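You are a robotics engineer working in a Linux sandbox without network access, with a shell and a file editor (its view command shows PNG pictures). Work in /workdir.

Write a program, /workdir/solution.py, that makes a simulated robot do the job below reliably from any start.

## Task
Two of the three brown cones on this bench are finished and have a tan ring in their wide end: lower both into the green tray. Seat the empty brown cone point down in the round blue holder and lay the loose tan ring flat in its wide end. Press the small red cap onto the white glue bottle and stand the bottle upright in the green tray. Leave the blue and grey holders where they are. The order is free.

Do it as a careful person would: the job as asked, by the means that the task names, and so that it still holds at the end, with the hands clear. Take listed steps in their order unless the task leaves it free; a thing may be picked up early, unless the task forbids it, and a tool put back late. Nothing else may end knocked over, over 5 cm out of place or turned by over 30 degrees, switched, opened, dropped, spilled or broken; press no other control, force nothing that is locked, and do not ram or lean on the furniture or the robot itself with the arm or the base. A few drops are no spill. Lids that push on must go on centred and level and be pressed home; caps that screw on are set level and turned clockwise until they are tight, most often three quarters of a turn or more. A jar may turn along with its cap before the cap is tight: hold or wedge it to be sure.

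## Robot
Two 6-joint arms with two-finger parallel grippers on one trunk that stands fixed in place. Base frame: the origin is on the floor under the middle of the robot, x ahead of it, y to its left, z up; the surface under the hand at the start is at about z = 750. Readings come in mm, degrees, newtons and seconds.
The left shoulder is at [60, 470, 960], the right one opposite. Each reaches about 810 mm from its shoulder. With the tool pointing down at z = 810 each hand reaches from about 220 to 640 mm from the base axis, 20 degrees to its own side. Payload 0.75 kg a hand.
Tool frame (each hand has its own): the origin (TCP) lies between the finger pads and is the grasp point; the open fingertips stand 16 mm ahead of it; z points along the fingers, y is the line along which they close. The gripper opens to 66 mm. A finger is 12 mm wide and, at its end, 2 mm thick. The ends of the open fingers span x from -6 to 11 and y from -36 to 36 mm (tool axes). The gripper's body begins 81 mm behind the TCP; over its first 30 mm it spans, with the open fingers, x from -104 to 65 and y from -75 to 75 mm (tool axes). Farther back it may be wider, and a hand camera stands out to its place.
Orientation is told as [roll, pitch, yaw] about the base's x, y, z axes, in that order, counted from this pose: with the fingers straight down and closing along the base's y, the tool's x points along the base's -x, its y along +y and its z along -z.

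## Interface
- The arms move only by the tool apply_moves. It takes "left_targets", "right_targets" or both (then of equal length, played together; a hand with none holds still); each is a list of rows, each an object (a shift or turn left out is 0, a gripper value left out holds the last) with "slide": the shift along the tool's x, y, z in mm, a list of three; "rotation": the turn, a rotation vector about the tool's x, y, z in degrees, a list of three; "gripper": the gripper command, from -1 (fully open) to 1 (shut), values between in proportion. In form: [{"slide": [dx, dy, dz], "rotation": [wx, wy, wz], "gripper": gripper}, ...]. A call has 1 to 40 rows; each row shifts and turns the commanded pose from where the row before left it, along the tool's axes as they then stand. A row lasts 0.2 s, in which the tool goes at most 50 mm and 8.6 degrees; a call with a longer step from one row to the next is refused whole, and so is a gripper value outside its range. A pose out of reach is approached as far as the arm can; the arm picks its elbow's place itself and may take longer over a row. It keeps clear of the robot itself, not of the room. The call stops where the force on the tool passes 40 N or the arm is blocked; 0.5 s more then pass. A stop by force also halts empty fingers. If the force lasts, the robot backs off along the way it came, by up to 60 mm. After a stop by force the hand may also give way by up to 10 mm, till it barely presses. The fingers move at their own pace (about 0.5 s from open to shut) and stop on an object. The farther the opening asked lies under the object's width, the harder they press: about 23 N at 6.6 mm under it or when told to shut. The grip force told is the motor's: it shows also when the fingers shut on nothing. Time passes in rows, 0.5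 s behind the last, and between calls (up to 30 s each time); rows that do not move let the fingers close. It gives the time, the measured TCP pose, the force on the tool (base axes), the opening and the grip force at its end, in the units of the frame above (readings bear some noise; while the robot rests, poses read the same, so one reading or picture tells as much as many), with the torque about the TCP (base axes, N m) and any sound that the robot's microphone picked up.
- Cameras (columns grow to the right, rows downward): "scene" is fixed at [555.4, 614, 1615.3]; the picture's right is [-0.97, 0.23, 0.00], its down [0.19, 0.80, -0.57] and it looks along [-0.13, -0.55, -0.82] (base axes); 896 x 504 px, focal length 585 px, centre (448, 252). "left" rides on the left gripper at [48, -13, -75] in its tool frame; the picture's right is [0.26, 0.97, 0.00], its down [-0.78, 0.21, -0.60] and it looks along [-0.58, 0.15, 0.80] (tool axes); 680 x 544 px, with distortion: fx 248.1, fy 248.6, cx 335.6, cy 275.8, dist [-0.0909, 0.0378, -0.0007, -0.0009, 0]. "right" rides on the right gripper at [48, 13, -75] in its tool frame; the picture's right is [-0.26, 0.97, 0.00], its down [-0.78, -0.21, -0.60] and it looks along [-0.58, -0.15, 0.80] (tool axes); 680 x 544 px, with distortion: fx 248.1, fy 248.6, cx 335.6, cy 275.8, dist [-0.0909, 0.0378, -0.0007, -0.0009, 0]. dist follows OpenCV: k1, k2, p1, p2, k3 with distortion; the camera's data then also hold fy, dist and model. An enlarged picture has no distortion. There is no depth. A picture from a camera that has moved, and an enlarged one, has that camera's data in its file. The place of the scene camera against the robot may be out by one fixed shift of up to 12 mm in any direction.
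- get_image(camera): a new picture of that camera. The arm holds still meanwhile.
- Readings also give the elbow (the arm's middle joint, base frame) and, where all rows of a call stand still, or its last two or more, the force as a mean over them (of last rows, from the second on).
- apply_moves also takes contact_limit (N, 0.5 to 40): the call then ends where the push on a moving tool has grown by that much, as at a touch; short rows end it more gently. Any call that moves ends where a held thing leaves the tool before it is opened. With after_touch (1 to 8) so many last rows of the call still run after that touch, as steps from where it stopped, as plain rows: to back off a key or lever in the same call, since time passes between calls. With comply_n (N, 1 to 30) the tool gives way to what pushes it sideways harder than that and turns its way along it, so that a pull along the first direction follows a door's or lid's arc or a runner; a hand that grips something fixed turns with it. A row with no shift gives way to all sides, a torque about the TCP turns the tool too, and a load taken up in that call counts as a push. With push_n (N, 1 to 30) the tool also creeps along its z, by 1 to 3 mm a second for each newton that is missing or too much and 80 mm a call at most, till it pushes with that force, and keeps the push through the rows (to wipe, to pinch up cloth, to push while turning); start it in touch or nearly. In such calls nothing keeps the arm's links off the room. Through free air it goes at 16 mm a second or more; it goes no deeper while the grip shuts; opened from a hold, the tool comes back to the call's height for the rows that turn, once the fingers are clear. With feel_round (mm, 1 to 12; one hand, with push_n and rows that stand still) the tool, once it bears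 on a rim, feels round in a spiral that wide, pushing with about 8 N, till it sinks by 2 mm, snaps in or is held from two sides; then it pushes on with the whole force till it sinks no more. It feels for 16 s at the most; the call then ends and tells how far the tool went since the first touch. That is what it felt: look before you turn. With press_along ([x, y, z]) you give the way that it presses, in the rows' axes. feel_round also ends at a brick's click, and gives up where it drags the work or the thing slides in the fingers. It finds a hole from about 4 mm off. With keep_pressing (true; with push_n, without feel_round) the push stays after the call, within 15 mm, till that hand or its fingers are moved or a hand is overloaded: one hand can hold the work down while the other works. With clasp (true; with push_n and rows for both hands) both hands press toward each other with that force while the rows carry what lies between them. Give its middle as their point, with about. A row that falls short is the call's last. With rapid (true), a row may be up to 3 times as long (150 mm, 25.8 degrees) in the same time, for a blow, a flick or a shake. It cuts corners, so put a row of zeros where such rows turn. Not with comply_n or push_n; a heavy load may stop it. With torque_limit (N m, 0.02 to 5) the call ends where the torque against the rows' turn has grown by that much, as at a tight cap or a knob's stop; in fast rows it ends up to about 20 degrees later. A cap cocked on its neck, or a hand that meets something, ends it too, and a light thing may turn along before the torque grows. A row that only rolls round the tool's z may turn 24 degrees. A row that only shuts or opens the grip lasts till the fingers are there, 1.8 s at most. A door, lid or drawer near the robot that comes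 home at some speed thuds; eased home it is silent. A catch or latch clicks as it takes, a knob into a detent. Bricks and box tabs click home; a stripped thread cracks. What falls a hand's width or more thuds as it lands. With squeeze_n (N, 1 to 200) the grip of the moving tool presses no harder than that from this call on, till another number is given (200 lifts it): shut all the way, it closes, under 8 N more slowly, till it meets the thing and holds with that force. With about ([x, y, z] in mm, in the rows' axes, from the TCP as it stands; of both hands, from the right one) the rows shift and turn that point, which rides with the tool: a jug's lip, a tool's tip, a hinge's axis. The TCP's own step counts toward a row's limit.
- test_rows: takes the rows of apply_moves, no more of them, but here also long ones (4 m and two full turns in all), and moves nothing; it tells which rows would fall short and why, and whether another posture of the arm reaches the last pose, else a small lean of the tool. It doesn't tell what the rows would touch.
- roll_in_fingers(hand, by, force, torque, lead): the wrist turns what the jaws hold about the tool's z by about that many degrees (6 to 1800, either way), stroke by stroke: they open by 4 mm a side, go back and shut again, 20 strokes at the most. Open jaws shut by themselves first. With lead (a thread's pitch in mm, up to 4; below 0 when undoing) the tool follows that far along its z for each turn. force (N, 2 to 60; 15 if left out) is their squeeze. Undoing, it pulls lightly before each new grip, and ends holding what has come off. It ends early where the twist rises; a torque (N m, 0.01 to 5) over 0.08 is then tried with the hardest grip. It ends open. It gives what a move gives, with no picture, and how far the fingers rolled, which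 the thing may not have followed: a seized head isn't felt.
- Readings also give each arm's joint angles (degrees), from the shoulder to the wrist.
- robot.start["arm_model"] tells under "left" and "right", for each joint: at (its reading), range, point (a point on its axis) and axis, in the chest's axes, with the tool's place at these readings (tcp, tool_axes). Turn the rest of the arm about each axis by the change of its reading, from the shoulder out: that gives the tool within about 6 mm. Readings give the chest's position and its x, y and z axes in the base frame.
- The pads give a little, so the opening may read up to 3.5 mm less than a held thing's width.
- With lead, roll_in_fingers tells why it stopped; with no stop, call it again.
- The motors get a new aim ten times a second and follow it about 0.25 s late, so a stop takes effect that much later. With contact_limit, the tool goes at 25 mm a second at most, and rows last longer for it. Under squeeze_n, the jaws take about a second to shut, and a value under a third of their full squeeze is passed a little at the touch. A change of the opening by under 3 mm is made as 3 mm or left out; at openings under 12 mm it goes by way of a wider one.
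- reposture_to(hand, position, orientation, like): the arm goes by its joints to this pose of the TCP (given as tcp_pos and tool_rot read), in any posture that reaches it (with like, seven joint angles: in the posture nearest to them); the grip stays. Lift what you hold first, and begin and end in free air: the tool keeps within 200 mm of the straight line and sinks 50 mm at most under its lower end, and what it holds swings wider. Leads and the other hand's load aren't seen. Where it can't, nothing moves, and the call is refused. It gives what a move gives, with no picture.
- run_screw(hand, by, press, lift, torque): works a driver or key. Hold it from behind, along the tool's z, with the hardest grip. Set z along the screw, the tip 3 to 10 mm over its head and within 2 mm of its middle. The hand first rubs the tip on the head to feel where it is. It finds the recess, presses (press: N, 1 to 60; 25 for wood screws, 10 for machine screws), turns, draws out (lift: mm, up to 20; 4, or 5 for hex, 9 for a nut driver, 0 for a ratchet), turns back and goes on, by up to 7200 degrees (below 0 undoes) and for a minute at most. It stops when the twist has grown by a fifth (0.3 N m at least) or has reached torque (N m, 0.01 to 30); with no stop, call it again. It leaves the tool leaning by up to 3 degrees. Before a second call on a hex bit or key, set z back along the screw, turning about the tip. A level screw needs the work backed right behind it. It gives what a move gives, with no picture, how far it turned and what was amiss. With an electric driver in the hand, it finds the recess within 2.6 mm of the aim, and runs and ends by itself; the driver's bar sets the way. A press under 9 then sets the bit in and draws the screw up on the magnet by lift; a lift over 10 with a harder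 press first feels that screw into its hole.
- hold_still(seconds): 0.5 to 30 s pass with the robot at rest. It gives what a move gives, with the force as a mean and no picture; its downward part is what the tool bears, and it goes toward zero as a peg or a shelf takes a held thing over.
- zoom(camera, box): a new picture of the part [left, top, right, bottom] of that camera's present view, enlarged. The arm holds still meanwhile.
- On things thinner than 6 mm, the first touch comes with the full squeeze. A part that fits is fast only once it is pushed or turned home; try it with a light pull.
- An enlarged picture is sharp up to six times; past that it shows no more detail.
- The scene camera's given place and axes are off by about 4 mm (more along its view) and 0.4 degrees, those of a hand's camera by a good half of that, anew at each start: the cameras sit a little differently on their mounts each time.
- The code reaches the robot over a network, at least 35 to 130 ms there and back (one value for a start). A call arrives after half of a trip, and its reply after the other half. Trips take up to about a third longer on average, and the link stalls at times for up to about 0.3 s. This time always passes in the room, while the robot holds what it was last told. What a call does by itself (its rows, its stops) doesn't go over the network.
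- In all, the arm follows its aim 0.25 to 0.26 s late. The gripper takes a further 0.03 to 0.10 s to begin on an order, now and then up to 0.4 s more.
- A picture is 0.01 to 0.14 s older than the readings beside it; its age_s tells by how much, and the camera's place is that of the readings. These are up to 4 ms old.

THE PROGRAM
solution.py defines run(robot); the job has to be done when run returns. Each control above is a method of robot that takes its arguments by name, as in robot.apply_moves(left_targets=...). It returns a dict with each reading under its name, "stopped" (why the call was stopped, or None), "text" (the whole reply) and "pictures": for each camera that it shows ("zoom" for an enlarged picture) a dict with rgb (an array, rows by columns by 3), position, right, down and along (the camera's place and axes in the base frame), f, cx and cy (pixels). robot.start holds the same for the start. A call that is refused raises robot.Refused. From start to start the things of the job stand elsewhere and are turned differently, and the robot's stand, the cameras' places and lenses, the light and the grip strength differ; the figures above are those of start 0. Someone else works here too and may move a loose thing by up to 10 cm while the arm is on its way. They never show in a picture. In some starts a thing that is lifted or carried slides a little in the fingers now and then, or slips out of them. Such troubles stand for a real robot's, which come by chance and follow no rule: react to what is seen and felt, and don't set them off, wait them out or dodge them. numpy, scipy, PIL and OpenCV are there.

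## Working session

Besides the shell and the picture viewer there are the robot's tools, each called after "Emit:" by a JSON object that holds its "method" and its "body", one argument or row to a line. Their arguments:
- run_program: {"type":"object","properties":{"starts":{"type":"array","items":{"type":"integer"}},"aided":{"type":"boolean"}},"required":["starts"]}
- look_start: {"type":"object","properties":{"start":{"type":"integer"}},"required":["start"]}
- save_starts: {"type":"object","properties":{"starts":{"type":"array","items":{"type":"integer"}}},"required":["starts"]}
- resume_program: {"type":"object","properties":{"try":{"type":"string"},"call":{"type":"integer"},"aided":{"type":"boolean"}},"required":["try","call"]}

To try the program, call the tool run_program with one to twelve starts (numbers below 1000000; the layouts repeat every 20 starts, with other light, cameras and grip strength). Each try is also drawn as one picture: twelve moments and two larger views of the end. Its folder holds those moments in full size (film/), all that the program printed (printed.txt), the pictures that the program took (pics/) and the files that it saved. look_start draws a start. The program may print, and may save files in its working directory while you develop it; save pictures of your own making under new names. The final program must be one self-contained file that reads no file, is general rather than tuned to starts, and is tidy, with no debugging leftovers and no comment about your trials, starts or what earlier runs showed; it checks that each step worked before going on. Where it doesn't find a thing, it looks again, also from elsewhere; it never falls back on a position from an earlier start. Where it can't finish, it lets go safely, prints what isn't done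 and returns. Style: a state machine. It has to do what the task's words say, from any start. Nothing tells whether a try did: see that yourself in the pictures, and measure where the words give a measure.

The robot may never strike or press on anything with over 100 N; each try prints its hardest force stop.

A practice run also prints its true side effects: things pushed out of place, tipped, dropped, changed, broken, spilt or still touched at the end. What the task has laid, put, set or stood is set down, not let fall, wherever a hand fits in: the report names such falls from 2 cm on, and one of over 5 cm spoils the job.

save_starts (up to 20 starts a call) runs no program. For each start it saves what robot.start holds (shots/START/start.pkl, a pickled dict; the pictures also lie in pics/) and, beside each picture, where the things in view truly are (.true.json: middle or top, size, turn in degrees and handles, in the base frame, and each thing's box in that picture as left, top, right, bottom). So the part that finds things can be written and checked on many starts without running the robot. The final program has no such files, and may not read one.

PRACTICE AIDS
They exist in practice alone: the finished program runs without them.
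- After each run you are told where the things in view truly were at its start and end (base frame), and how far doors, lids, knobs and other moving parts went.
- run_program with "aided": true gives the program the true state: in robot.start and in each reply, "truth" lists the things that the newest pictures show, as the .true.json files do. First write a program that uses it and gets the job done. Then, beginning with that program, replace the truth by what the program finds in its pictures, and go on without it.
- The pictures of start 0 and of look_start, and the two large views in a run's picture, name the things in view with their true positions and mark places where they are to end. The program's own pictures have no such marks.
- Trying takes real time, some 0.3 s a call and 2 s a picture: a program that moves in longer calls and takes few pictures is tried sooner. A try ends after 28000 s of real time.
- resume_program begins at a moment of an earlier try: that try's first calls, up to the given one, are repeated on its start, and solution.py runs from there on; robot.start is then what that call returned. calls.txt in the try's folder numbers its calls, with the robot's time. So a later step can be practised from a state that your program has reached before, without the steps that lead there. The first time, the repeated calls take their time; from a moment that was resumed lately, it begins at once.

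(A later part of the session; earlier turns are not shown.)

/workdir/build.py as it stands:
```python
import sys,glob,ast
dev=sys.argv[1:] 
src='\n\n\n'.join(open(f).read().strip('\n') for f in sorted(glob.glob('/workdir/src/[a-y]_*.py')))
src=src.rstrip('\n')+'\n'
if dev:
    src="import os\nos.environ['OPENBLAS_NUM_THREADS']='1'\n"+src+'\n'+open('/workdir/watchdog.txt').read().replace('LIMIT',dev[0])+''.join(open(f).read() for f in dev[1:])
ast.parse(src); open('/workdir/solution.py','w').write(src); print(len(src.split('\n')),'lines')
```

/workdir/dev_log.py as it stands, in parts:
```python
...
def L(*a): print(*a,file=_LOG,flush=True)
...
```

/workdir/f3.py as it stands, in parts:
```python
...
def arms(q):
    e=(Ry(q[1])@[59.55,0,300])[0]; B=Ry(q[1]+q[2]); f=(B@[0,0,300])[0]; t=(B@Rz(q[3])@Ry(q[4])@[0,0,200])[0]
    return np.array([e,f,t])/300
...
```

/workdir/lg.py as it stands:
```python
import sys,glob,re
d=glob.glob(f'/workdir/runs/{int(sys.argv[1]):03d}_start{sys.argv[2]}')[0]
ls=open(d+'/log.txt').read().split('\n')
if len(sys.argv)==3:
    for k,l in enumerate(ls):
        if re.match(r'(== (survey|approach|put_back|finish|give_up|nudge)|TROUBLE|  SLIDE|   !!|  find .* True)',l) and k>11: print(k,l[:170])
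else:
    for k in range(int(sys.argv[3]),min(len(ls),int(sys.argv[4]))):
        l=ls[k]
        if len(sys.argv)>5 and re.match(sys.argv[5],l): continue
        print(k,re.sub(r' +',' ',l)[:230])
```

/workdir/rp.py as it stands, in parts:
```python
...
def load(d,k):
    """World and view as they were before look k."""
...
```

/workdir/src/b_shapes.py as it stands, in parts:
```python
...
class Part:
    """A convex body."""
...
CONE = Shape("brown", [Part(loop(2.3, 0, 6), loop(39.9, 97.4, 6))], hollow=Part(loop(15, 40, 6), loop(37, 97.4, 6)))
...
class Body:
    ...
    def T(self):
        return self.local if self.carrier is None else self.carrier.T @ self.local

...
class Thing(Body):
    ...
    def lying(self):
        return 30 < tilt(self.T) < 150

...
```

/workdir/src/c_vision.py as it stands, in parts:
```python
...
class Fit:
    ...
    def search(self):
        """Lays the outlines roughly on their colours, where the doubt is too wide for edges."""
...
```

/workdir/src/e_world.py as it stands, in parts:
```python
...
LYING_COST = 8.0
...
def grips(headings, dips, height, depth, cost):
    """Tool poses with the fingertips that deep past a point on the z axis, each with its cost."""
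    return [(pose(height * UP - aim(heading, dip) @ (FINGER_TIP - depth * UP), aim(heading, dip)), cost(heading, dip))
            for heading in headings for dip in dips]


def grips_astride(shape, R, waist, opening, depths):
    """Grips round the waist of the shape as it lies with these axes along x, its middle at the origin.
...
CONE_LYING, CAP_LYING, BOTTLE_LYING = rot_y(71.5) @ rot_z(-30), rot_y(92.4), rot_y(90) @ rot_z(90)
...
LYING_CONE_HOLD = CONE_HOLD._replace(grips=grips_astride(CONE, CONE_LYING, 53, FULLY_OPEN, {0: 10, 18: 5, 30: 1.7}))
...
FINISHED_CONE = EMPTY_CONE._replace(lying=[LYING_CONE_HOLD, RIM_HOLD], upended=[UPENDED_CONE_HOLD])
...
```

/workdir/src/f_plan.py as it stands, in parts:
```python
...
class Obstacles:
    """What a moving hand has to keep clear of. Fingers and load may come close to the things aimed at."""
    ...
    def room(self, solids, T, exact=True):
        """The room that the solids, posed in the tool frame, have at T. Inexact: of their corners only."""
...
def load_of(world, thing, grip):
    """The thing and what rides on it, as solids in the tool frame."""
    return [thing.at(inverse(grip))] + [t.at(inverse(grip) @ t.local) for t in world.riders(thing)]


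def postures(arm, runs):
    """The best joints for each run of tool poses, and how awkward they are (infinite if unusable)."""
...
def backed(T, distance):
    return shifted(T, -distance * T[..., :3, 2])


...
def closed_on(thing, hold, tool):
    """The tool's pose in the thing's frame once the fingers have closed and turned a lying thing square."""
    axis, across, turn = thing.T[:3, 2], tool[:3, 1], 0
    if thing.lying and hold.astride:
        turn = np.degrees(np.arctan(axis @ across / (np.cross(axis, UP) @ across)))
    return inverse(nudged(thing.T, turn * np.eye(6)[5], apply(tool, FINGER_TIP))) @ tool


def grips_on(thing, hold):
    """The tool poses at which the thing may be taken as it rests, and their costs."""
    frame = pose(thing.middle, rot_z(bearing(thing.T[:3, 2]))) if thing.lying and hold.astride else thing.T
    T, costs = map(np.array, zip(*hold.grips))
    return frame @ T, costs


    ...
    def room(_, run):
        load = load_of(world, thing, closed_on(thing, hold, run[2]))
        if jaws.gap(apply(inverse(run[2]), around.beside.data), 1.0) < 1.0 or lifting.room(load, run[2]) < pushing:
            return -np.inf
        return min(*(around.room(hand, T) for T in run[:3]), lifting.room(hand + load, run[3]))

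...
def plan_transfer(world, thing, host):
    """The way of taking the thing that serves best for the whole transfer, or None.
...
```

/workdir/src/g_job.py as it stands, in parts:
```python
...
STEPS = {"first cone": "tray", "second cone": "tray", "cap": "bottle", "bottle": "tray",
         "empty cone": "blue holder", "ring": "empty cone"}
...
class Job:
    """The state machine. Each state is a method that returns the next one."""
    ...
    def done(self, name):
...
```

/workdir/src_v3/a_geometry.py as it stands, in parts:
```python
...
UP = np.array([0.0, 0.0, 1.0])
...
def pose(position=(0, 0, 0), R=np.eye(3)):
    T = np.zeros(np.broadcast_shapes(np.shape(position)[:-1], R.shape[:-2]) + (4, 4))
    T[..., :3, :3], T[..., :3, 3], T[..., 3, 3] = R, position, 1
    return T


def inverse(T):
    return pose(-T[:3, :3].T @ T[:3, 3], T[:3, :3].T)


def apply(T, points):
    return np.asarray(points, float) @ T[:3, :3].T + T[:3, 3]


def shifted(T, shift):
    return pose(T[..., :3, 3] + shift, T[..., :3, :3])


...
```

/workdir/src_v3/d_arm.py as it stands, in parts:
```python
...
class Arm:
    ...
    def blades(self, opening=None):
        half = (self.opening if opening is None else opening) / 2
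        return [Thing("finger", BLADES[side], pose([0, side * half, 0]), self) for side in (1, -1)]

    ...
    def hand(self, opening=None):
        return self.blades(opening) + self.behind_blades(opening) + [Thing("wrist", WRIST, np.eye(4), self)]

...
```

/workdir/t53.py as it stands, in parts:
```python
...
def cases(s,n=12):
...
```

```bash
cd /workdir && python lg.py 38 46 0 90 '\s+(errors|move|look|find.*False)' | cut -c1-150; timeout 500 python t53.py;  python - <<'E'
import numpy as np
R=np.load('/workdir/cov.npy'); m=(R[:,5]>=60)&(R[:,6]<700)
print([tuple(int(min(x,999)) for x in r[:7]) for r in R[m]])
E
```

```text
0 == survey None call 0 t None real 0
2  find second cone True 3.3s 0.90 [550.4 35.8 772.4] 
7 == choose None call 8 t 132.4 real 25
8  way second cone right 22.9 RIM [ 55. 46. 66. -35. 37. 139.]
9 == approach second cone call 8 t 132.4 real 28
10  grip 30 -> 30.0 0.1
20 == grip second cone call 17 t 154.1 real 53
21  grip 0 -> 15.6 33.5
23 == carry second cone call 19 t 158.1 real 59
24  SLIDE [-0.5 0.8 1.9] [-0.2 0. 0.1]
27  way second cone right 3.9 RIM [28. 42. 67. 32. 51. 16.]
28 == lower second cone call 21 t 165.9 real 70
36 == release second cone call 27 t 174.3 real 81
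37  grip 30 -> 29.6 0.1
38 == check second cone call 28 t 175.5 real 83
42 == choose second cone call 30 t 178.2 real 87
43 == review second cone call 30 t 178.2 real 87
48 == survey second cone call 35 t 191.6 real 99
50 == choose second cone call 37 t 195.1 real 103
51 == finish second cone call 37 t 195.1 real 103
52 
all 240 <40: 0.80  <100: 0.83  any: 0.84
wall 157 <40: 0.75  <100: 0.78  any: 0.80
free 83 <40: 0.92  <100: 0.92  any: 0.92
near<640 135 <40: 0.91  <100: 0.93  any: 0.93
640-700 67 <40: 0.88  <100: 0.93  any: 0.93
far 38 <40: 0.29  <100: 0.29  any: 0.34
367.01132321357727
[(0, 0, -117, 43, -69, 999, 553), (1, 0, -94, -92, 20, 999, 559), (2, 0, -117, -5, 69, 80, 550), (4, 0, -79, 47, 80, 999, 592), (5, 0, -28, -92, 20, 999, 609), (6, 0, 35, -89, 21, 999, 679), (8, 0, 58, -93, 20, 999, 692), (8, 0, -98, -81, 42, 94, 563), (10, 0, 25, 92, -20, 999, 647), (11, 0, -53, -92, 20, 999, 590), (11, 0, -31, -93, 20, 999, 607), (12, 0, -47, 86, -33, 999, 589), (14, 0, 26, -92, 20, 999, 665), (14, 0, -49, 93, -20, 999, 584), (16, 0, -117, -57, 69, 999, 540), (19, 0, 14, -92, 20, 999, 644)]
```

```bash
cd /workdir && cat > t56.py <<'E'
from t53 import *
R=np.load('cov.npy'); bad=np.flatnonzero((R[:,5]>=60)&(R[:,6]<700))
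for s in sorted(set(bad//12)):
  for k,(w,t,tray,gap) in enumerate(cases(s)):
    if s*12+k not in bad: continue
    hold=LYING_CONE_HOLD; T,c=grips_on(t,hold); rows=[]
    for a in w.arms.values():
        runs=np.stack([backed(T,hold.standoff),backed(T,37),T,shifted(T,60*UP)],1); q,aw=postures(a,runs)
        around=Obstacles(w,a,[t]); lifting=Obstacles(w,a,[t],t); jaws = Part(*(apply(blade.local, blade.shape.points) for blade in a.blades(hold.opening)))
        for i in np.flatnonzero(np.isfinite(aw)&(T[:,2,2]<-0.2)):
            g=jaws.gap(apply(inverse(T[i]),around.beside.data),10)
            if g>-6:
                r=around.room(a.hand(66),T[i]); l=lifting.room(load_of(w,t,closed_on(t,hold,T[i])),T[i])
                rows.append((round(min(g+4,r,l+4),1),round(g,1),round(float(r),1),round(float(l),1),a.side[0],round(np.degrees(np.arcsin(T[i,2,1]))),round(c[i],1)))
    print(R[s*12+k,[0,2,3,4,6]].round(),*[' '.join(map(str,r))+' |' for r in sorted(rows)[::-1][:2]])
E
timeout 500 python t56.py
```

```text
[   0. -118.   43.  -70.  554.] -6.7 -6.0 -6.7 4.7 l -28 9.0 | -8.1 -5.6 -8.1 4.7 l 28 9.0 |
[  1. -95. -93.  20. 560.] -0.7 -4.7 0.1 -4.3 r 27 12.0 | -1.7 -5.0 -1.7 0.1 r 28 10.5 |
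[   2. -118.   -6.   70.  550.] -1.0 -5.0 4.3 0.1 r -28 10.5 | -1.3 -5.3 5.4 -4.5 r -27 12.0 |
[  4. -80.  48.  81. 592.] 1.1 -2.9 3.4 1.6 r 24 19.1 | 0.8 -3.2 3.4 1.6 r -24 19.1 |
[  5. -28. -93.  20. 609.]
[  6.  35. -90.  21. 679.]
[  8.  58. -93.  20. 693.]
[  8. -99. -82.  43. 563.] 4.5 0.5 4.5 3.9 r 16 10.1 | 2.6 -1.4 2.7 3.9 r 16 10.1 |
[ 10.  26.  93. -20. 647.]
[ 11. -53. -93.  20. 591.]
[ 11. -31. -93.  20. 607.] -1.2 -5.2 4.0 -0.6 r -28 10.5 | -1.3 -5.3 5.9 -4.3 r -27 12.0 |
[ 12. -47.  87. -34. 589.] 2.2 -1.8 2.2 2.1 l -15 15.5 | 1.7 0.4 4.4 -2.3 l -27 13.5 |
[ 14.  26. -93.  20. 666.]
[ 14. -49.  93. -20. 584.]
[  16. -118.  -58.   70.  540.]
[ 19.  15. -92.  20. 645.] -1.3 -5.3 0.3 0.2 r 28 10.5 | -1.5 -5.5 5.2 0.2 r -28 10.5 |
```

```bash
cd /workdir && cat > t57.py <<'E'
from t53 import *
R=np.load('cov.npy'); bad=np.flatnonzero((R[:,5]>=60)&(R[:,6]<700))
opts=[(66,{30:-4}),(66,{30:-7}),(72,{30:-4}),(72,{30:-8}),(60,{30:-4}),(66,{38:-4})]
G=[grips_astride(CONE,CONE_LYING,wa,66,d) for wa,d in opts]; print([len(g) for g in G])
FINISHED_CONE.lying[:]=[LYING_CONE_HOLD]
def one(s):
  out=[]
  for k,(w,t,tray,gap) in enumerate(cases(s)):
    if s*12+k not in bad: continue
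    cs=[]
    for g in G:
        LYING_CONE_HOLD.grips[:]=g; way=plan_transfer(w,t,tray); cs.append(round(way.cost) if way else '-')
    out.append((R[s*12+k,[0,2,3,4,6]].round().astype(int).tolist(),cs))
  return out
with mp.Pool(2) as p:
    for o in sum(p.map(one,sorted(set(bad//12))),[]): print(*o)
E
timeout 500 python t57.py
```

```text
[116, 128, 98, 152, 152, 124]
[0, -118, 43, -70, 554] ['-', '-', '-', '-', '-', '-']
[1, -95, -93, 20, 560] ['-', 111, 42, 104, '-', 80]
[2, -118, -6, 70, 550] ['-', 18, 29, 19, '-', 36]
[4, -80, 48, 81, 592] [26, 23, 29, 26, 69, 24]
[5, -28, -93, 20, 609] ['-', '-', '-', '-', '-', '-']
[6, 35, -90, 21, 679] ['-', '-', '-', '-', '-', '-']
[8, 58, -93, 20, 693] ['-', '-', '-', '-', '-', '-']
[8, -99, -82, 43, 563] ['-', '-', '-', 30, '-', '-']
[10, 26, 93, -20, 647] ['-', '-', '-', '-', '-', '-']
[11, -53, -93, 20, 591] ['-', '-', '-', 42, '-', '-']
[11, -31, -93, 20, 607] ['-', '-', '-', 118, '-', '-']
[12, -47, 87, -34, 589] [21, 20, 24, 20, 25, 75]
[14, 26, -93, 20, 666] ['-', '-', '-', '-', '-', '-']
[14, -49, 93, -20, 584] ['-', '-', '-', '-', '-', '-']
[16, -118, -58, 70, 540] ['-', '-', '-', '-', '-', '-']
[19, 15, -92, 20, 645] ['-', '-', '-', 24, '-', '-']
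```

```bash
cd /workdir && cat > dev_shallow.py <<'E'


import os
_START=int(re.search(r'start(\d+)',os.getcwd())[1]); _K=[0]; _rng=np.random.default_rng(_START)
_choose=Job.choose; _G=grips_astride(CONE,CONE_LYING,72,66,{30:-7.5}); FINISHED_CONE.lying[:]=[LYING_CONE_HOLD]
def _ch(self):
    for n in STEPS: self.attempts[n]=99*(n!='first cone')
    if self.done('first cone') and _K[0]<5:
        _K[0]+=1; self.laid.clear(); self.fallen.add(CONE)
        LYING_CONE_HOLD.grips[:]=[(T,LYING_COST+30*_rng.random()) for T,c in _G]
        r=_choose(self)
        if r==self.approach:
            t=self.thing; T=t.T@self.pick.pose
            L('TEST','twist %.0f'%np.degrees(np.arcsin(self.pick.pose[2,1])),'pitch %.0f'%np.degrees(np.arcsin(self.pick.pose[2,2])),'dip %.0f'%np.degrees(np.arcsin(-T[2,2])))
        return r
    return self.finish if _K[0]>=5 else _choose(self)
_ch.__name__='choose'; Job.choose=_ch
E
python build.py 2400 dev_log.py dev_shallow.py
```

```text
2174 lines
```

Emit:
{"method": "run_program", "body": {
  "starts": [1,10,11,17],
  "aided": true
}}

```text
start 1: the program ran to its end; ended at 232 s after 124 calls; force stops 0; side effects: none; picture: runs/039_start1/film.png
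truly, at the start (base frame, mm): finished cone middle [355.0, 148.0, 804.0], turned -90.0 degrees; green packing tray middle [570.0, -2.0, 775.0], turned -90.0 degrees; finished cone middle [400.0, -192.0, 804.0], turned -90.0 degrees; brown cone middle [610.0, 248.0, 799.0], turned 164.0 degrees; blue cone holder top [355.0, 148.0, 755.0], turned -90.0 degrees; tan ring middle [399.0, 305.0, 758.0], turned -82.0 degrees; glue bottle middle [335.0, -43.0, 804.0], turned 91.0 degrees; green packing tray top [570.0, -2.0, 754.0], turned -90.0 degrees; cone holder middle [400.0, -192.0, 776.0], turned -90.0 degrees; cone holder middle [355.0, 148.0, 776.0], turned -90.0 degrees; glue bottle cap middle [350.0, 70.0, 767.0], turned -90.0 degrees; marker pen middle [650.0, -252.0, 759.0], turned -90.0 degrees
truly, at the end (base frame, mm): finished cone middle [584.0, -21.0, 772.0], turned 13.0 degrees; green packing tray middle [570.0, -2.0, 775.0], turned -90.0 degrees; finished cone middle [400.0, -192.0, 804.0], turned -90.0 degrees; brown cone middle [610.0, 248.0, 799.0], turned 164.0 degrees; blue cone holder top [353.0, 148.0, 755.0], turned -90.0 degrees; tan ring middle [399.0, 305.0, 758.0], turned -82.0 degrees; glue bottle middle [335.0, -43.0, 804.0], turned 91.0 degrees; green packing tray top [570.0, -2.0, 754.0], turned -90.0 degrees; cone holder middle [353.0, 148.0, 776.0], turned -90.0 degrees; cone holder middle [400.0, -192.0, 776.0], turned -90.0 degrees; glue bottle cap middle [350.0, 70.0, 767.0], turned -90.0 degrees
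grip: the fingers have missed the first cone
approach: the first cone has moved
Not done: a finished cone is not in the tray; the cap is not pressed onto the bottle; the bottle does not stand in the tray; the empty cone is not seated in the blue holder; the ring does not lie flat in its cone

start 10: the program ran to its end; ended at 262 s after 124 calls; force stops 0; side effects: none; picture: runs/039_start10/film.png
truly, at the start (base frame, mm): finished cone middle [355.0, 164.0, 804.0], turned -90.0 degrees; green packing tray middle [570.0, 14.0, 775.0], turned -90.0 degrees; finished cone middle [400.0, -176.0, 804.0], turned -90.0 degrees; brown cone middle [598.0, 223.0, 799.0], turned 106.0 degrees; blue cone holder top [355.0, 164.0, 755.0], turned -90.0 degrees; tan ring middle [425.0, 358.0, 758.0], turned 122.0 degrees; glue bottle middle [346.0, -66.0, 804.0], turned -72.0 degrees; green packing tray top [570.0, 14.0, 754.0], turned -90.0 degrees; cone holder middle [400.0, -176.0, 776.0], turned -90.0 degrees; glue bottle cap middle [350.0, 70.0, 767.0], turned -90.0 degrees; cone holder middle [355.0, 164.0, 776.0], turned -90.0 degrees; marker pen middle [650.0, -236.0, 759.0], turned -90.0 degrees
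truly, at the end (base frame, mm): finished cone middle [606.0, 16.0, 772.0], turned 22.0 degrees; green packing tray middle [570.0, 14.0, 775.0], turned -90.0 degrees; finished cone middle [400.0, -176.0, 804.0], turned -90.0 degrees; brown cone middle [598.0, 223.0, 799.0], turned 106.0 degrees; blue cone holder top [355.0, 164.0, 755.0], turned -90.0 degrees; tan ring middle [425.0, 358.0, 758.0], turned 122.0 degrees; glue bottle middle [346.0, -66.0, 804.0], turned -72.0 degrees; green packing tray top [570.0, 14.0, 754.0], turned -90.0 degrees; cone holder middle [355.0, 164.0, 776.0], turned -90.0 degrees; cone holder middle [400.0, -176.0, 776.0], turned -90.0 degrees; glue bottle cap middle [350.0, 70.0, 767.0], turned -90.0 degrees
grip: the fingers have missed the first cone
approach: the first cone has moved
carry: the fingers do not hold the first cone
grip: the fingers have missed the first cone
grip: the fingers have missed the first cone
Not done: a finished cone is not in the tray; the cap is not pressed onto the bottle; the bottle does not stand in the tray; the empty cone is not seated in the blue holder; the ring does not lie flat in its cone; the first cone fell into its place

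start 11: the program ran to its end; ended at 293 s after 141 calls; force stops 0; side effects: none; picture: runs/039_start11/film.png
truly, at the start (base frame, mm): finished cone middle [355.0, 147.0, 804.0], turned -90.0 degrees; green packing tray middle [570.0, -3.0, 775.0], turned -90.0 degrees; finished cone middle [400.0, -193.0, 804.0], turned -90.0 degrees; brown cone middle [543.0, 250.0, 799.0], turned -45.0 degrees; blue cone holder top [355.0, 147.0, 755.0], turned -90.0 degrees; tan ring middle [460.0, 373.0, 758.0], turned -15.0 degrees; glue bottle middle [329.0, -59.0, 804.0], turned -147.0 degrees; green packing tray top [570.0, -3.0, 754.0], turned -90.0 degrees; cone holder middle [355.0, 147.0, 776.0], turned -90.0 degrees; glue bottle cap middle [350.0, 70.0, 767.0], turned -90.0 degrees; cone holder middle [400.0, -193.0, 776.0], turned -90.0 degrees; marker pen middle [650.0, -253.0, 759.0], turned -90.0 degrees
truly, at the end (base frame, mm): finished cone middle [594.0, -3.0, 772.0], turned 45.0 degrees; green packing tray middle [570.0, -3.0, 775.0], turned -90.0 degrees; finished cone middle [400.0, -193.0, 804.0], turned -90.0 degrees; brown cone middle [543.0, 250.0, 799.0], turned -45.0 degrees; blue cone holder top [353.0, 148.0, 755.0], turned -90.0 degrees; tan ring middle [460.0, 373.0, 758.0], turned -15.0 degrees; glue bottle middle [329.0, -59.0, 804.0], turned -147.0 degrees; green packing tray top [570.0, -3.0, 754.0], turned -90.0 degrees; cone holder middle [353.0, 148.0, 776.0], turned -90.0 degrees; cone holder middle [400.0, -193.0, 776.0], turned -90.0 degrees; glue bottle cap middle [350.0, 70.0, 767.0], turned -90.0 degrees
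truly, parts that move: drill chuck turns from 0 (shut) to 360 (open) degrees: 0 at the start, 0 to 0 on the way, 0 at the end
grip: the fingers have missed the first cone
approach: the first cone has moved
approach: the fingers do not get round the first cone
Not done: a finished cone is not in the tray; the cap is not pressed onto the bottle; the bottle does not stand in the tray; the empty cone is not seated in the blue holder; the ring does not lie flat in its cone; the first cone fell into its place

start 17: the program ran to its end; ended at 279 s after 142 calls; force stops 0; side effects: none; picture: runs/039_start17/film.png
truly, at the start (base frame, mm): finished cone middle [355.0, 166.0, 804.0], turned -90.0 degrees; green packing tray middle [570.0, 16.0, 775.0], turned -90.0 degrees; finished cone middle [400.0, -174.0, 804.0], turned -90.0 degrees; brown cone middle [630.0, 207.0, 799.0], turned -106.0 degrees; blue cone holder top [355.0, 166.0, 755.0], turned -90.0 degrees; tan ring middle [518.0, 274.0, 758.0], turned 171.0 degrees; glue bottle middle [362.0, -62.0, 804.0], turned 133.0 degrees; green packing tray top [570.0, 16.0, 754.0], turned -90.0 degrees; cone holder middle [400.0, -174.0, 776.0], turned -90.0 degrees; glue bottle cap middle [350.0, 70.0, 767.0], turned -90.0 degrees; cone holder middle [355.0, 166.0, 776.0], turned -90.0 degrees; marker pen middle [650.0, -234.0, 759.0], turned -90.0 degrees
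truly, at the end (base frame, mm): finished cone middle [513.0, 51.0, 772.0], turned -40.0 degrees; green packing tray middle [570.0, 16.0, 775.0], turned -90.0 degrees; finished cone middle [400.0, -174.0, 804.0], turned -90.0 degrees; brown cone middle [630.0, 207.0, 799.0], turned -106.0 degrees; blue cone holder top [355.0, 166.0, 755.0], turned -90.0 degrees; tan ring middle [518.0, 274.0, 758.0], turned 171.0 degrees; glue bottle middle [362.0, -62.0, 804.0], turned 133.0 degrees; green packing tray top [570.0, 16.0, 754.0], turned -90.0 degrees; cone holder middle [355.0, 166.0, 776.0], turned -90.0 degrees; cone holder middle [400.0, -174.0, 776.0], turned -90.0 degrees; glue bottle cap middle [350.0, 70.0, 767.0], turned -90.0 degrees
approach: the first cone has moved
Not done: a finished cone is not in the tray; the cap is not pressed onto the bottle; the bottle does not stand in the tray; the empty cone is not seated in the blue holder; the ring does not lie flat in its cone
```

```bash
cd /workdir && for d in runs/039_*; do echo $d; grep -E "^TEST|grip 0|TROUBLE|SLIDE" $d/log.txt | cut -c1-90 | tr '\n' '|' | sed 's/|TEST/\nTEST/g; s/   */ /g'; echo; done
```

```text
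runs/039_start1
 grip 0 -> 54.0 32.9
TEST twist 44 pitch -44 dip 59| grip 0 -> 31.5 30.9|TROUBLE the fingers have missed the first cone
TEST twist 45 pitch -44 dip 59|TROUBLE the first cone has moved
TEST twist -11 pitch 21 dip 45| grip 0 -> 49.5 33.1
TEST twist -2 pitch 8 dip 48| grip 0 -> 54.6 32.9
TEST twist -11 pitch 11 dip 44| grip 0 -> 50.1 32.5| SLIDE [-3.9 0.8 4.6] [ 3.1 -4.4 1.2]|
runs/039_start10
 grip 0 -> 55.0 24.2
TEST twist -44 pitch -44 dip 59| grip 0 -> 30.8 22.7|TROUBLE the fingers have missed the first cone
TEST twist 11 pitch -9 dip 57|TROUBLE the first cone has moved
TEST twist 45 pitch -41 dip 67| grip 0 -> 34.5 22.5|TROUBLE the fingers do not hold the first cone| grip 0 -> 29.2 23.6
TEST twist 45 pitch -31 dip 46| grip 0 -> 15.8 24.1|TROUBLE the fingers have missed the first cone
TEST twist -44 pitch -46 dip 50| grip 0 -> 28.5 23.0|TROUBLE the fingers have missed the first cone|
runs/039_start11
 grip 0 -> 54.5 26.3
TEST twist -45 pitch -41 dip 67| grip 0 -> 32.7 24.7|TROUBLE the fingers have missed the first cone
TEST twist -12 pitch 10 dip 52|TROUBLE the first cone has moved
TEST twist 0 pitch 11 dip 48| grip 0 -> 54.3 26.1
TEST twist -1 pitch 11 dip 48| grip 0 -> 55.6 25.7
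TEST twist 1 pitch 11 dip 48|TROUBLE the fingers do not get round the first cone|
runs/039_start17
 grip 0 -> 53.5 33.7
TEST twist -11 pitch -9 dip 57| grip 0 -> 58.1 33.3| SLIDE [-2.7 -0.2 22.4] [ 0.3 12.1 -6.5]
TEST twist -11 pitch -10 dip 57| grip 0 -> 58.4 33.0| SLIDE [ 5.9 0.2 -7.9] [ 3.9 11.2 2.5]
TEST twist 11 pitch 12 dip 52|TROUBLE the first cone has moved
TEST twist 0 pitch 1 dip 54| grip 0 -> 56.0 32.9| SLIDE [ 0.5 -0.1 1.1] [-0.1 -2.3 0.6]| SLIDE [1.5 0.3 2.6] [-0.4 0. 0.1]
TEST twist 23 pitch 8 dip 57| grip 0 -> 46.9 32.4| SLIDE [-10. 0.8 3.6] [-0.7 0.1 1.8]|
```

```bash
cd /workdir; ls; wc -l src/*.py; cat build.py
```

```text
B1.pkl
B2.pkl
C1.pkl
C2.pkl
D1.pkl
E.pkl
TR.pkl
a1.py
a2.py
am.py
base.py
build.py
c1.py
c2.py
c3.py
c4.py
calib.py
ck.py
clean_v1.py
clean_v2.py
cov.npy
cov.sh
d1.py
d2.py
d3.py
d4.py
d5.py
d6.py
d7.py
dev_case.py
dev_fault.py
dev_log.py
dev_resume.py
dev_shallow.py
dev_survey.py
dims.py
e1.py
e2.py
e3.py
e4.py
e5.py
ed.py
f1.py
f2.py
f3.py
f4.py
f5.py
f6.py
lg.py
lib.py
mon.txt
mon2.txt
mont.py
old
p1.py
p2.py
p3.py
pics
pm.py
probe.py
rp.py
runs
shots
solution.py
src
src_v1
src_v2
src_v3
start0
t10.py
t11.py
t12.py
t13.py
t14.py
t15.py
t16.py
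t17.py
t18.py
t19.py
t20.py
t21.py
t22.py
t23.py
t24.py
t25.py
t26.py
t27.py
t28.py
t30.py
t31.py
t32.py
t33.py
t40.py
t41.py
t42.py
t43.py
t44.py
t45.py
t46.py
t47.py
t48.py
t49.py
t50.py
t51.py
t52.py
t53.py
t54.py
t55.py
t56.py
t57.py
t8.py
t9.py
tab.py
tab2.py
tt.py
unused.py
watchdog.txt
x_rim.py
x_shallow.py
  122 src/a_geometry.py
  248 src/b_shapes.py
  395 src/c_vision.py
  252 src/d_arm.py
  338 src/e_world.py
  296 src/f_plan.py
  383 src/g_job.py
 2034 total
import sys,glob,ast
dev=sys.argv[1:] 
src='\n\n\n'.join(open(f).read().strip('\n') for f in sorted(glob.glob('/workdir/src/[a-y]_*.py')))
src=src.rstrip('\n')+'\n'
if dev:
    src="import os\nos.environ['OPENBLAS_NUM_THREADS']='1'\n"+src+'\n'+open('/workdir/watchdog.txt').read().replace('LIMIT',dev[0])+''.join(open(f).read() for f in dev[1:])
ast.parse(src); open('/workdir/solution.py','w').write(src); print(len(src.split('\n')),'lines')
```

```bash
cd /workdir; cat src/f_plan.py
```

```text
# ---------------------------------------------------------------- planning

ROOMY = 30.0
CONE_CENTROID = 66.0
LAST_RESORT = 100.0
MOST_WAYS = 300
Way = collections.namedtuple("Way", "cost arm hold pose q")


class Obstacles:
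    """What a moving hand has to keep clear of. Fingers and load may come close to the things aimed at."""

    def __init__(self, world, arm, aimed_at=(), carried=None):
        things = [t for t in world.things.values() if carried is None or carried not in (t, t.carrier)]
        things += [part for other in world.arms.values() if other is not arm for part in other.hand()]
        clouds = [(t, apply(t.T, t.shape.cloud)) for t in things]
        self.all = cKDTree(np.vstack([cloud for _, cloud in clouds]))
        self.beside = cKDTree(np.vstack([c for t, c in clouds if t not in aimed_at and t.carrier not in aimed_at]))

    def room(self, solids, T, exact=True):
        """The room that the solids, posed in the tool frame, have at T. Inexact: of their corners only."""
        room = np.full(T.shape[:-2], ROOMY)
        for solid in solids:
            S = T @ solid.local
            points = solid.shape.corners @ np.swapaxes(S[..., :3, :3], -1, -2) + S[..., None, :3, 3]
            bulky = solid.name in ("palm", "wrist")
            tree = self.all if bulky else self.beside
            if exact:
                near = tree.data[tree.query_ball_point(apply(S, solid.centre), solid.shape.radius + ROOMY)]
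                gap = min(part.gap(apply(inverse(S), near), ROOMY) for part in solid.shape.parts)
            else:
                gap = tree.query(points, distance_upper_bound=ROOMY)[0].min(-1)
            room = np.minimum(room, np.minimum(gap, PLATFORM.depths(points).min(-1)) + (0 if bulky else 4))
            if solid.shape.colour == "black":
                room = np.minimum(room, points[..., 2].min(-1) - BENCH_Z + (0 if bulky else 6))
        return room


def load_of(world, thing, grip):
    """The thing and what rides on it, as solids in the tool frame."""
    return [thing.at(inverse(grip))] + [t.at(inverse(grip) @ t.local) for t in world.riders(thing)]


def postures(arm, runs):
    """The best joints for each run of tool poses, and how awkward they are (infinite if unusable)."""
    q = arm.solve(runs)
    usable = ((q > LOWEST_JOINTS) & (q < HIGHEST_JOINTS)).all((-1, -2)) \
        & (np.abs(q[..., 4]) > SINGULAR_PITCH).all(-1) & (np.ptp(q, axis=-2) < 50).all(-1)
    cost = (0.15 * np.maximum(70 - q[..., 2], 0) + 0.25 * np.maximum(28 - np.abs(q[..., 4]), 0)
            + 0.01 * np.abs(q[..., 3]) + 0.05 * np.maximum(np.abs(q[..., 3]) - 100, 0) + 0.005 * np.abs(q[..., 5]))
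    cost = np.where(usable, cost.max(-1), np.inf)
    best = cost.argmin(0), np.arange(len(runs))
    return q[best], cost[best]


def backed(T, distance):
    return shifted(T, -distance * T[..., :3, 2])


def cramp(room):
    return np.interp(room, (0, 6, 12, 25), (LAST_RESORT, 7.4, 2.6, 0), left=np.inf)


def ways(arm, hold, poses, runs, costs, bound, room):
    """The poses whose runs the arm can make, cheapest first. The exact room is only reckoned when needed."""
    q, awkward = postures(arm, runs)
    costs = costs + awkward
    usable = np.flatnonzero(costs < np.inf)
    queue = sorted((cost, False, k) for cost, k in zip(costs[usable] + cramp(bound(runs[usable])), usable))[:MOST_WAYS]
    while queue and queue[0][0] < np.inf:
        cost, checked, k = heapq.heappop(queue)
        if checked:
            yield Way(cost, arm, hold, poses[k], q[k, 0])
        else:
            heapq.heappush(queue, (costs[k] + cramp(room(poses[k], runs[k])), True, k))


def closed_on(thing, hold, tool):
    """The tool's pose in the thing's frame once the fingers have closed and turned a lying thing square."""
    axis, across, turn = thing.T[:3, 2], tool[:3, 1], 0
    if thing.lying and hold.astride:
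        turn = np.degrees(np.arctan(axis @ across / (np.cross(axis, UP) @ across)))
    return inverse(nudged(thing.T, turn * np.eye(6)[5], apply(tool, FINGER_TIP))) @ tool


def grips_on(thing, hold):
    """The tool poses at which the thing may be taken as it rests, and their costs."""
    frame = pose(thing.middle, rot_z(bearing(thing.T[:3, 2]))) if thing.lying and hold.astride else thing.T
    T, costs = map(np.array, zip(*hold.grips))
    return frame @ T, costs


def picks(world, arm, thing, hold):
    """Ways to take the thing; their poses are the tool's in the thing's frame.

    Nothing else may come between the jaws, nor be pushed as they turn the thing.
    """
    holder = world.holder_of(thing) or thing.carrier or thing
    T, costs = grips_on(thing, hold)
    runs = np.stack([backed(T, hold.standoff), backed(T, hold.standoff / 2), T, shifted(T, hold.lift * UP)], 1)
    around, lifting = Obstacles(world, arm, [thing, holder]), Obstacles(world, arm, [holder], thing)
    hand = arm.hand(hold.opening)
    jaws = Part(*(apply(blade.local, blade.shape.points) for blade in arm.blades(hold.opening)))
    pushing = min(lifting.room(load_of(world, thing, np.eye(4)), thing.T) - 1, 0)

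    def room(_, run):
        load = load_of(world, thing, closed_on(thing, hold, run[2]))
        if jaws.gap(apply(inverse(run[2]), around.beside.data), 1.0) < 1.0 or lifting.room(load, run[2]) < pushing:
            return -np.inf
        return min(*(around.room(hand, T) for T in run[:3]), lifting.room(hand + load, run[3]))

    costs = costs + np.where(T[:, 2, 2] > -0.2, np.inf, 0)
    return ways(arm, hold, inverse(thing.T) @ T, runs, costs, lambda runs: around.room(hand, runs[:, 2], False), room)


def tray_places(world, thing, grip):
    """Poses in the tray's frame at which to let the thing go, with the cost of falling and crowding.

    A cone that is still to come is left the part of the tray that its arm reaches best.
    """
    tray, turns = world.things["tray"], rot_z(np.array(ALL_ROUND))
    if thing.shape is CONE:
        R = (turns[:, None, None] @ rot_y(np.array([80, 71, 62, 180]))[:, None] @ turns).reshape(-1, 3, 3)
        centroid, gap = CONE_CENTROID, 5.0
    else:
        R, centroid, gap = turns, 30.0, 0.0
    R = R[(R @ grip[:3, 2])[:, 2] < -0.45]
    points = R @ (thing.shape.points - centroid * UP).T
    low, high = points.min(2), points.max(2)
    spots = box(range(-80, 81, 20), range(-100, 101, 20), (TRAY_FLOOR[2],))[:, None]
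    to_wall = (TRAY_FLOOR - np.maximum(spots + high, -spots - low))[..., :2].min(-1)
    on_bench = apply(tray.T, spots)
    taken = [t.middle for t in world.things.values() if t is not thing and t.shape in (CONE, BOTTLE)]
    for cone in (world.things.get(name) for name in ("first cone", "second cone")):
        if cone and cone is not thing and thing.shape is CONE and not world.in_tray(cone):
            shoulder = min((arm.shoulder for arm in world.arms.values()), key=lambda s: np.linalg.norm(s - cone.middle))
            handiest = on_bench[np.linalg.norm(on_bench - shoulder, axis=-1).argmin(), 0]
            taken.append(0.25 * tray.position + 0.75 * handiest)
    apart = np.linalg.norm((on_bench - taken)[..., :2], axis=-1).min(1, keepdims=True)
    costs = (0.4 * (low[:, 2].max(initial=-np.inf) - low[:, 2]) + 0.1 * np.maximum(25 - to_wall, 0)
             + 0.12 * np.maximum(110 - apart, 0) + 2 * (1 + (R @ grip[:3, 2])[:, 2]))
    usable = (to_wall > 8) & (apart > 50)
    return pose(spots + (gap - low[:, 2:]) * UP - centroid * R[:, :, 2], R)[usable], costs[usable]


def seats(thing, grip):
    """Poses in its host's frame at which to let the thing go, with the cost of meeting a socket askew."""
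    if thing.shape is RING:
        tips = apply(grip, BLADE_POINTS)[:, 2].min()
        return pose((CONE.height + 3 - tips) * UP, rot_z(np.arange(0, 360, 60))), 0.0
    turns = np.arange(0, 360, 10)
    if thing.shape is CAP:
        return pose(CAP_SEAT * UP, rot_z(turns)), 0.0
    askew = np.abs(wrap(turns, 60))
    return pose((CONE_SEAT + 1 + askew[:, None] / 4) * UP, rot_z(turns)), 0.8 * askew


def hover_height(thing, host):
    return 65.0 if host is None or host.shape in (TRAY, BLUE_HOLDER) else 35.0 if thing.shape is RING else 55.0


def set_downs(world, arm, thing, hold, grip, poses, costs, host=None):
    """Ways to let the held thing go at one of the poses, given in the host's frame or else in the base's."""
    T = (host.T if host else np.eye(4)) @ poses @ grip
    runs = np.stack([shifted(T, hover_height(thing, host) * UP), T, backed(T, hold.standoff)], 1)
    around = Obstacles(world, arm, [host] if host and host.shape is not TRAY else [], thing)
    hand = arm.hand(hold.opening)
    loaded = hand + load_of(world, thing, grip)

    def room(_, run):
        return min(around.room(loaded, run[0]), around.room(loaded, run[1]), around.room(hand, run[2]))

    return ways(arm, hold, poses, runs, costs, lambda runs: around.room(loaded, runs[:, 1], False), room)


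def plan_place(world, arm, thing, host, hold, grip):
    """The best way to bring the thing, held with this grip, to its host, or None."""
    poses, costs = tray_places(world, thing, grip) if host.shape is TRAY else seats(thing, grip)
    return next(set_downs(world, arm, thing, hold, grip, poses, costs, host), None)


def plan_relay(world, arm, host, hold, lay, tool):
    """The best way to lay the held thing down for a better grip by either arm, or None.

    It was lying at the pose lay and was taken from there with the tool at this pose.
    """
    thing, lain = arm.held, arm.held.at(lay)
    spots, clutter = world.free_spots(thing)
    turns = pose(R=rot_z(np.array(ALL_ROUND))) @ pose(-lain.middle * [1, 1, 0])
    moves = shifted(turns, spots[:, None]).reshape(-1, 4, 4)
    moves = shifted(moves, -apply(lay, thing.shape.points)[:, 2].min() * UP)
    ease = np.full(len(moves), 1e-4)
    best_hold = holds_on(lain)[0]
    square = [T for T, cost in zip(*grips_on(lain, best_hold)) if cost == LYING_COST]
    for taker, T in itertools.product(world.arms.values(), square):
        if plan_place(world, taker, thing, host, best_hold, inverse(lay) @ T):
            ease += np.exp(-postures(taker, (moves @ T)[:, None])[1] / 4)
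    poses = moves @ tool @ thing.local
    poses = shifted(poses, (BENCH_Z + 2 - apply(poses[0], thing.shape.points)[:, 2].min()) * UP)
    costs = np.repeat(clutter + np.linalg.norm(spots - host.position, axis=1) / 50, len(turns)) - 4 * np.log(ease)
    return next(set_downs(world, arm, thing, hold, inverse(thing.local), poses, costs), None)


def plan_transfer(world, thing, host):
    """The way of taking the thing that serves best for the whole transfer, or None.

    If no grip on a lying thing serves, the easiest one is given, to turn the thing with.
    """
    best, lowest, places = None, np.inf, {}
    streams = [picks(world, arm, thing, hold) for arm in world.arms.values() for hold in holds_on(thing)]
    for pick in heapq.merge(*streams, key=lambda way: way.cost):
        if pick.hold is LODGED_RING_HOLD:
            return pick
        if pick.cost >= lowest:
            break
        grip = closed_on(thing, pick.hold, thing.T @ pick.pose)
        slant = pick.arm, pick.hold.astride, *np.round(10 * grip[2, :3])
        if slant not in places:
            places[slant] = plan_place(world, pick.arm, thing, host, pick.hold, grip)
        cost = pick.cost + (places[slant].cost if places[slant] else LAST_RESORT if thing.lying else np.inf)
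        if cost < lowest:
            best, lowest = pick, cost
    return best and best._replace(cost=lowest)


def raised(arm, q, height):
    """The joints with the shoulder drawn back until the tool is at least that high."""
    for lift in range(0, 60, 2):
        lifted = q - lift * np.eye(6)[1]
        if arm.true(lifted)[2, 3] >= height:
            break
    return lifted


def stretches(arm, start, end):
    """The joint path, cut in two where the wrist would straighten, which rows cannot pass."""
    if start[4] * end[4] > 0:
        return [arm.swing(start, end, 40)]
    straight = start + (end - start) * start[4] / (start[4] - end[4])
    bend = 0.8 * SINGULAR_PITCH * np.sign(end[4]) * np.eye(6)[4]
    return [arm.swing(start, straight - bend, 40), np.vstack([straight + bend, arm.swing(straight + bend, end, 40)])]


def travel(world, arm, goal):
    """Takes the arm to these joints: up, across above everything, and down."""
    solids = arm.hand() + (load_of(world, arm.held, inverse(arm.held.local)) if arm.held else [])
    obstacles = Obstacles(world, arm, carried=arm.held)
    for height in range(900, 1200, 30):
        start, end = raised(arm, arm.q, height), raised(arm, goal, height)
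        across = stretches(arm, start, end)
        if all(obstacles.room(solids, arm.true(q)) >= ROOMY for q in np.vstack(across)):
            break
    else:
        raise Trouble("no clear way")
    up = arm.swing(arm.q, start, 30) if start[1] < arm.q[1] else np.zeros((0, 6))
    if not arm.in_step:
        if len(up):
            arm.follow(up)
        arm.reposture(start)
    else:
        across[0] = np.vstack([up, across[0]])
    across[-1] = np.vstack([across[-1], arm.swing(end, goal, 25)])
    arm.follow(across[0])
    for stretch in across[1:]:
        arm.reposture(stretch[0])
        arm.follow(stretch[1:])


def park(world, arm):
    """Folds the arm back over the robot's own platform, out of the way and out of the picture."""
    T = pose(arm.shoulder + 265 * level(-60 * arm.outward) + 90 * UP, aim(-60 * arm.outward, 85))
    goal = solutions(arm.shoulder, T)[0]
    if np.abs(goal - arm.q).max() > 5:
        travel(world, arm, goal)


def go(world, arm, goal):
    """Takes the arm to these joints once the other one is out of the way."""
    for other in world.arms.values():
        if other is not arm:
            park(world, other)
    travel(world, arm, goal)


def lookout(point, arms):
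    """An arm and its joints from which its camera overlooks the point."""
    options = []
    for arm in arms:
        axes = [aim(bearing(point - arm.shoulder), dip) for dip in (68, 60, 75, 50)]
        q, cost = postures(arm, np.array([[backed(pose(point + 40 * UP, R), 190 / -R[2, 2])] for R in axes]))
        cost = cost + np.arange(len(axes)) + np.linalg.norm(point - arm.shoulder) / 100
        options.append((cost.min(), arm, q[cost.argmin(), 0]))
    cost, arm, q = min(options, key=lambda option: option[0])
    if np.isinf(cost):
        raise OutOfReach("no view of that place")
    return arm, q
```

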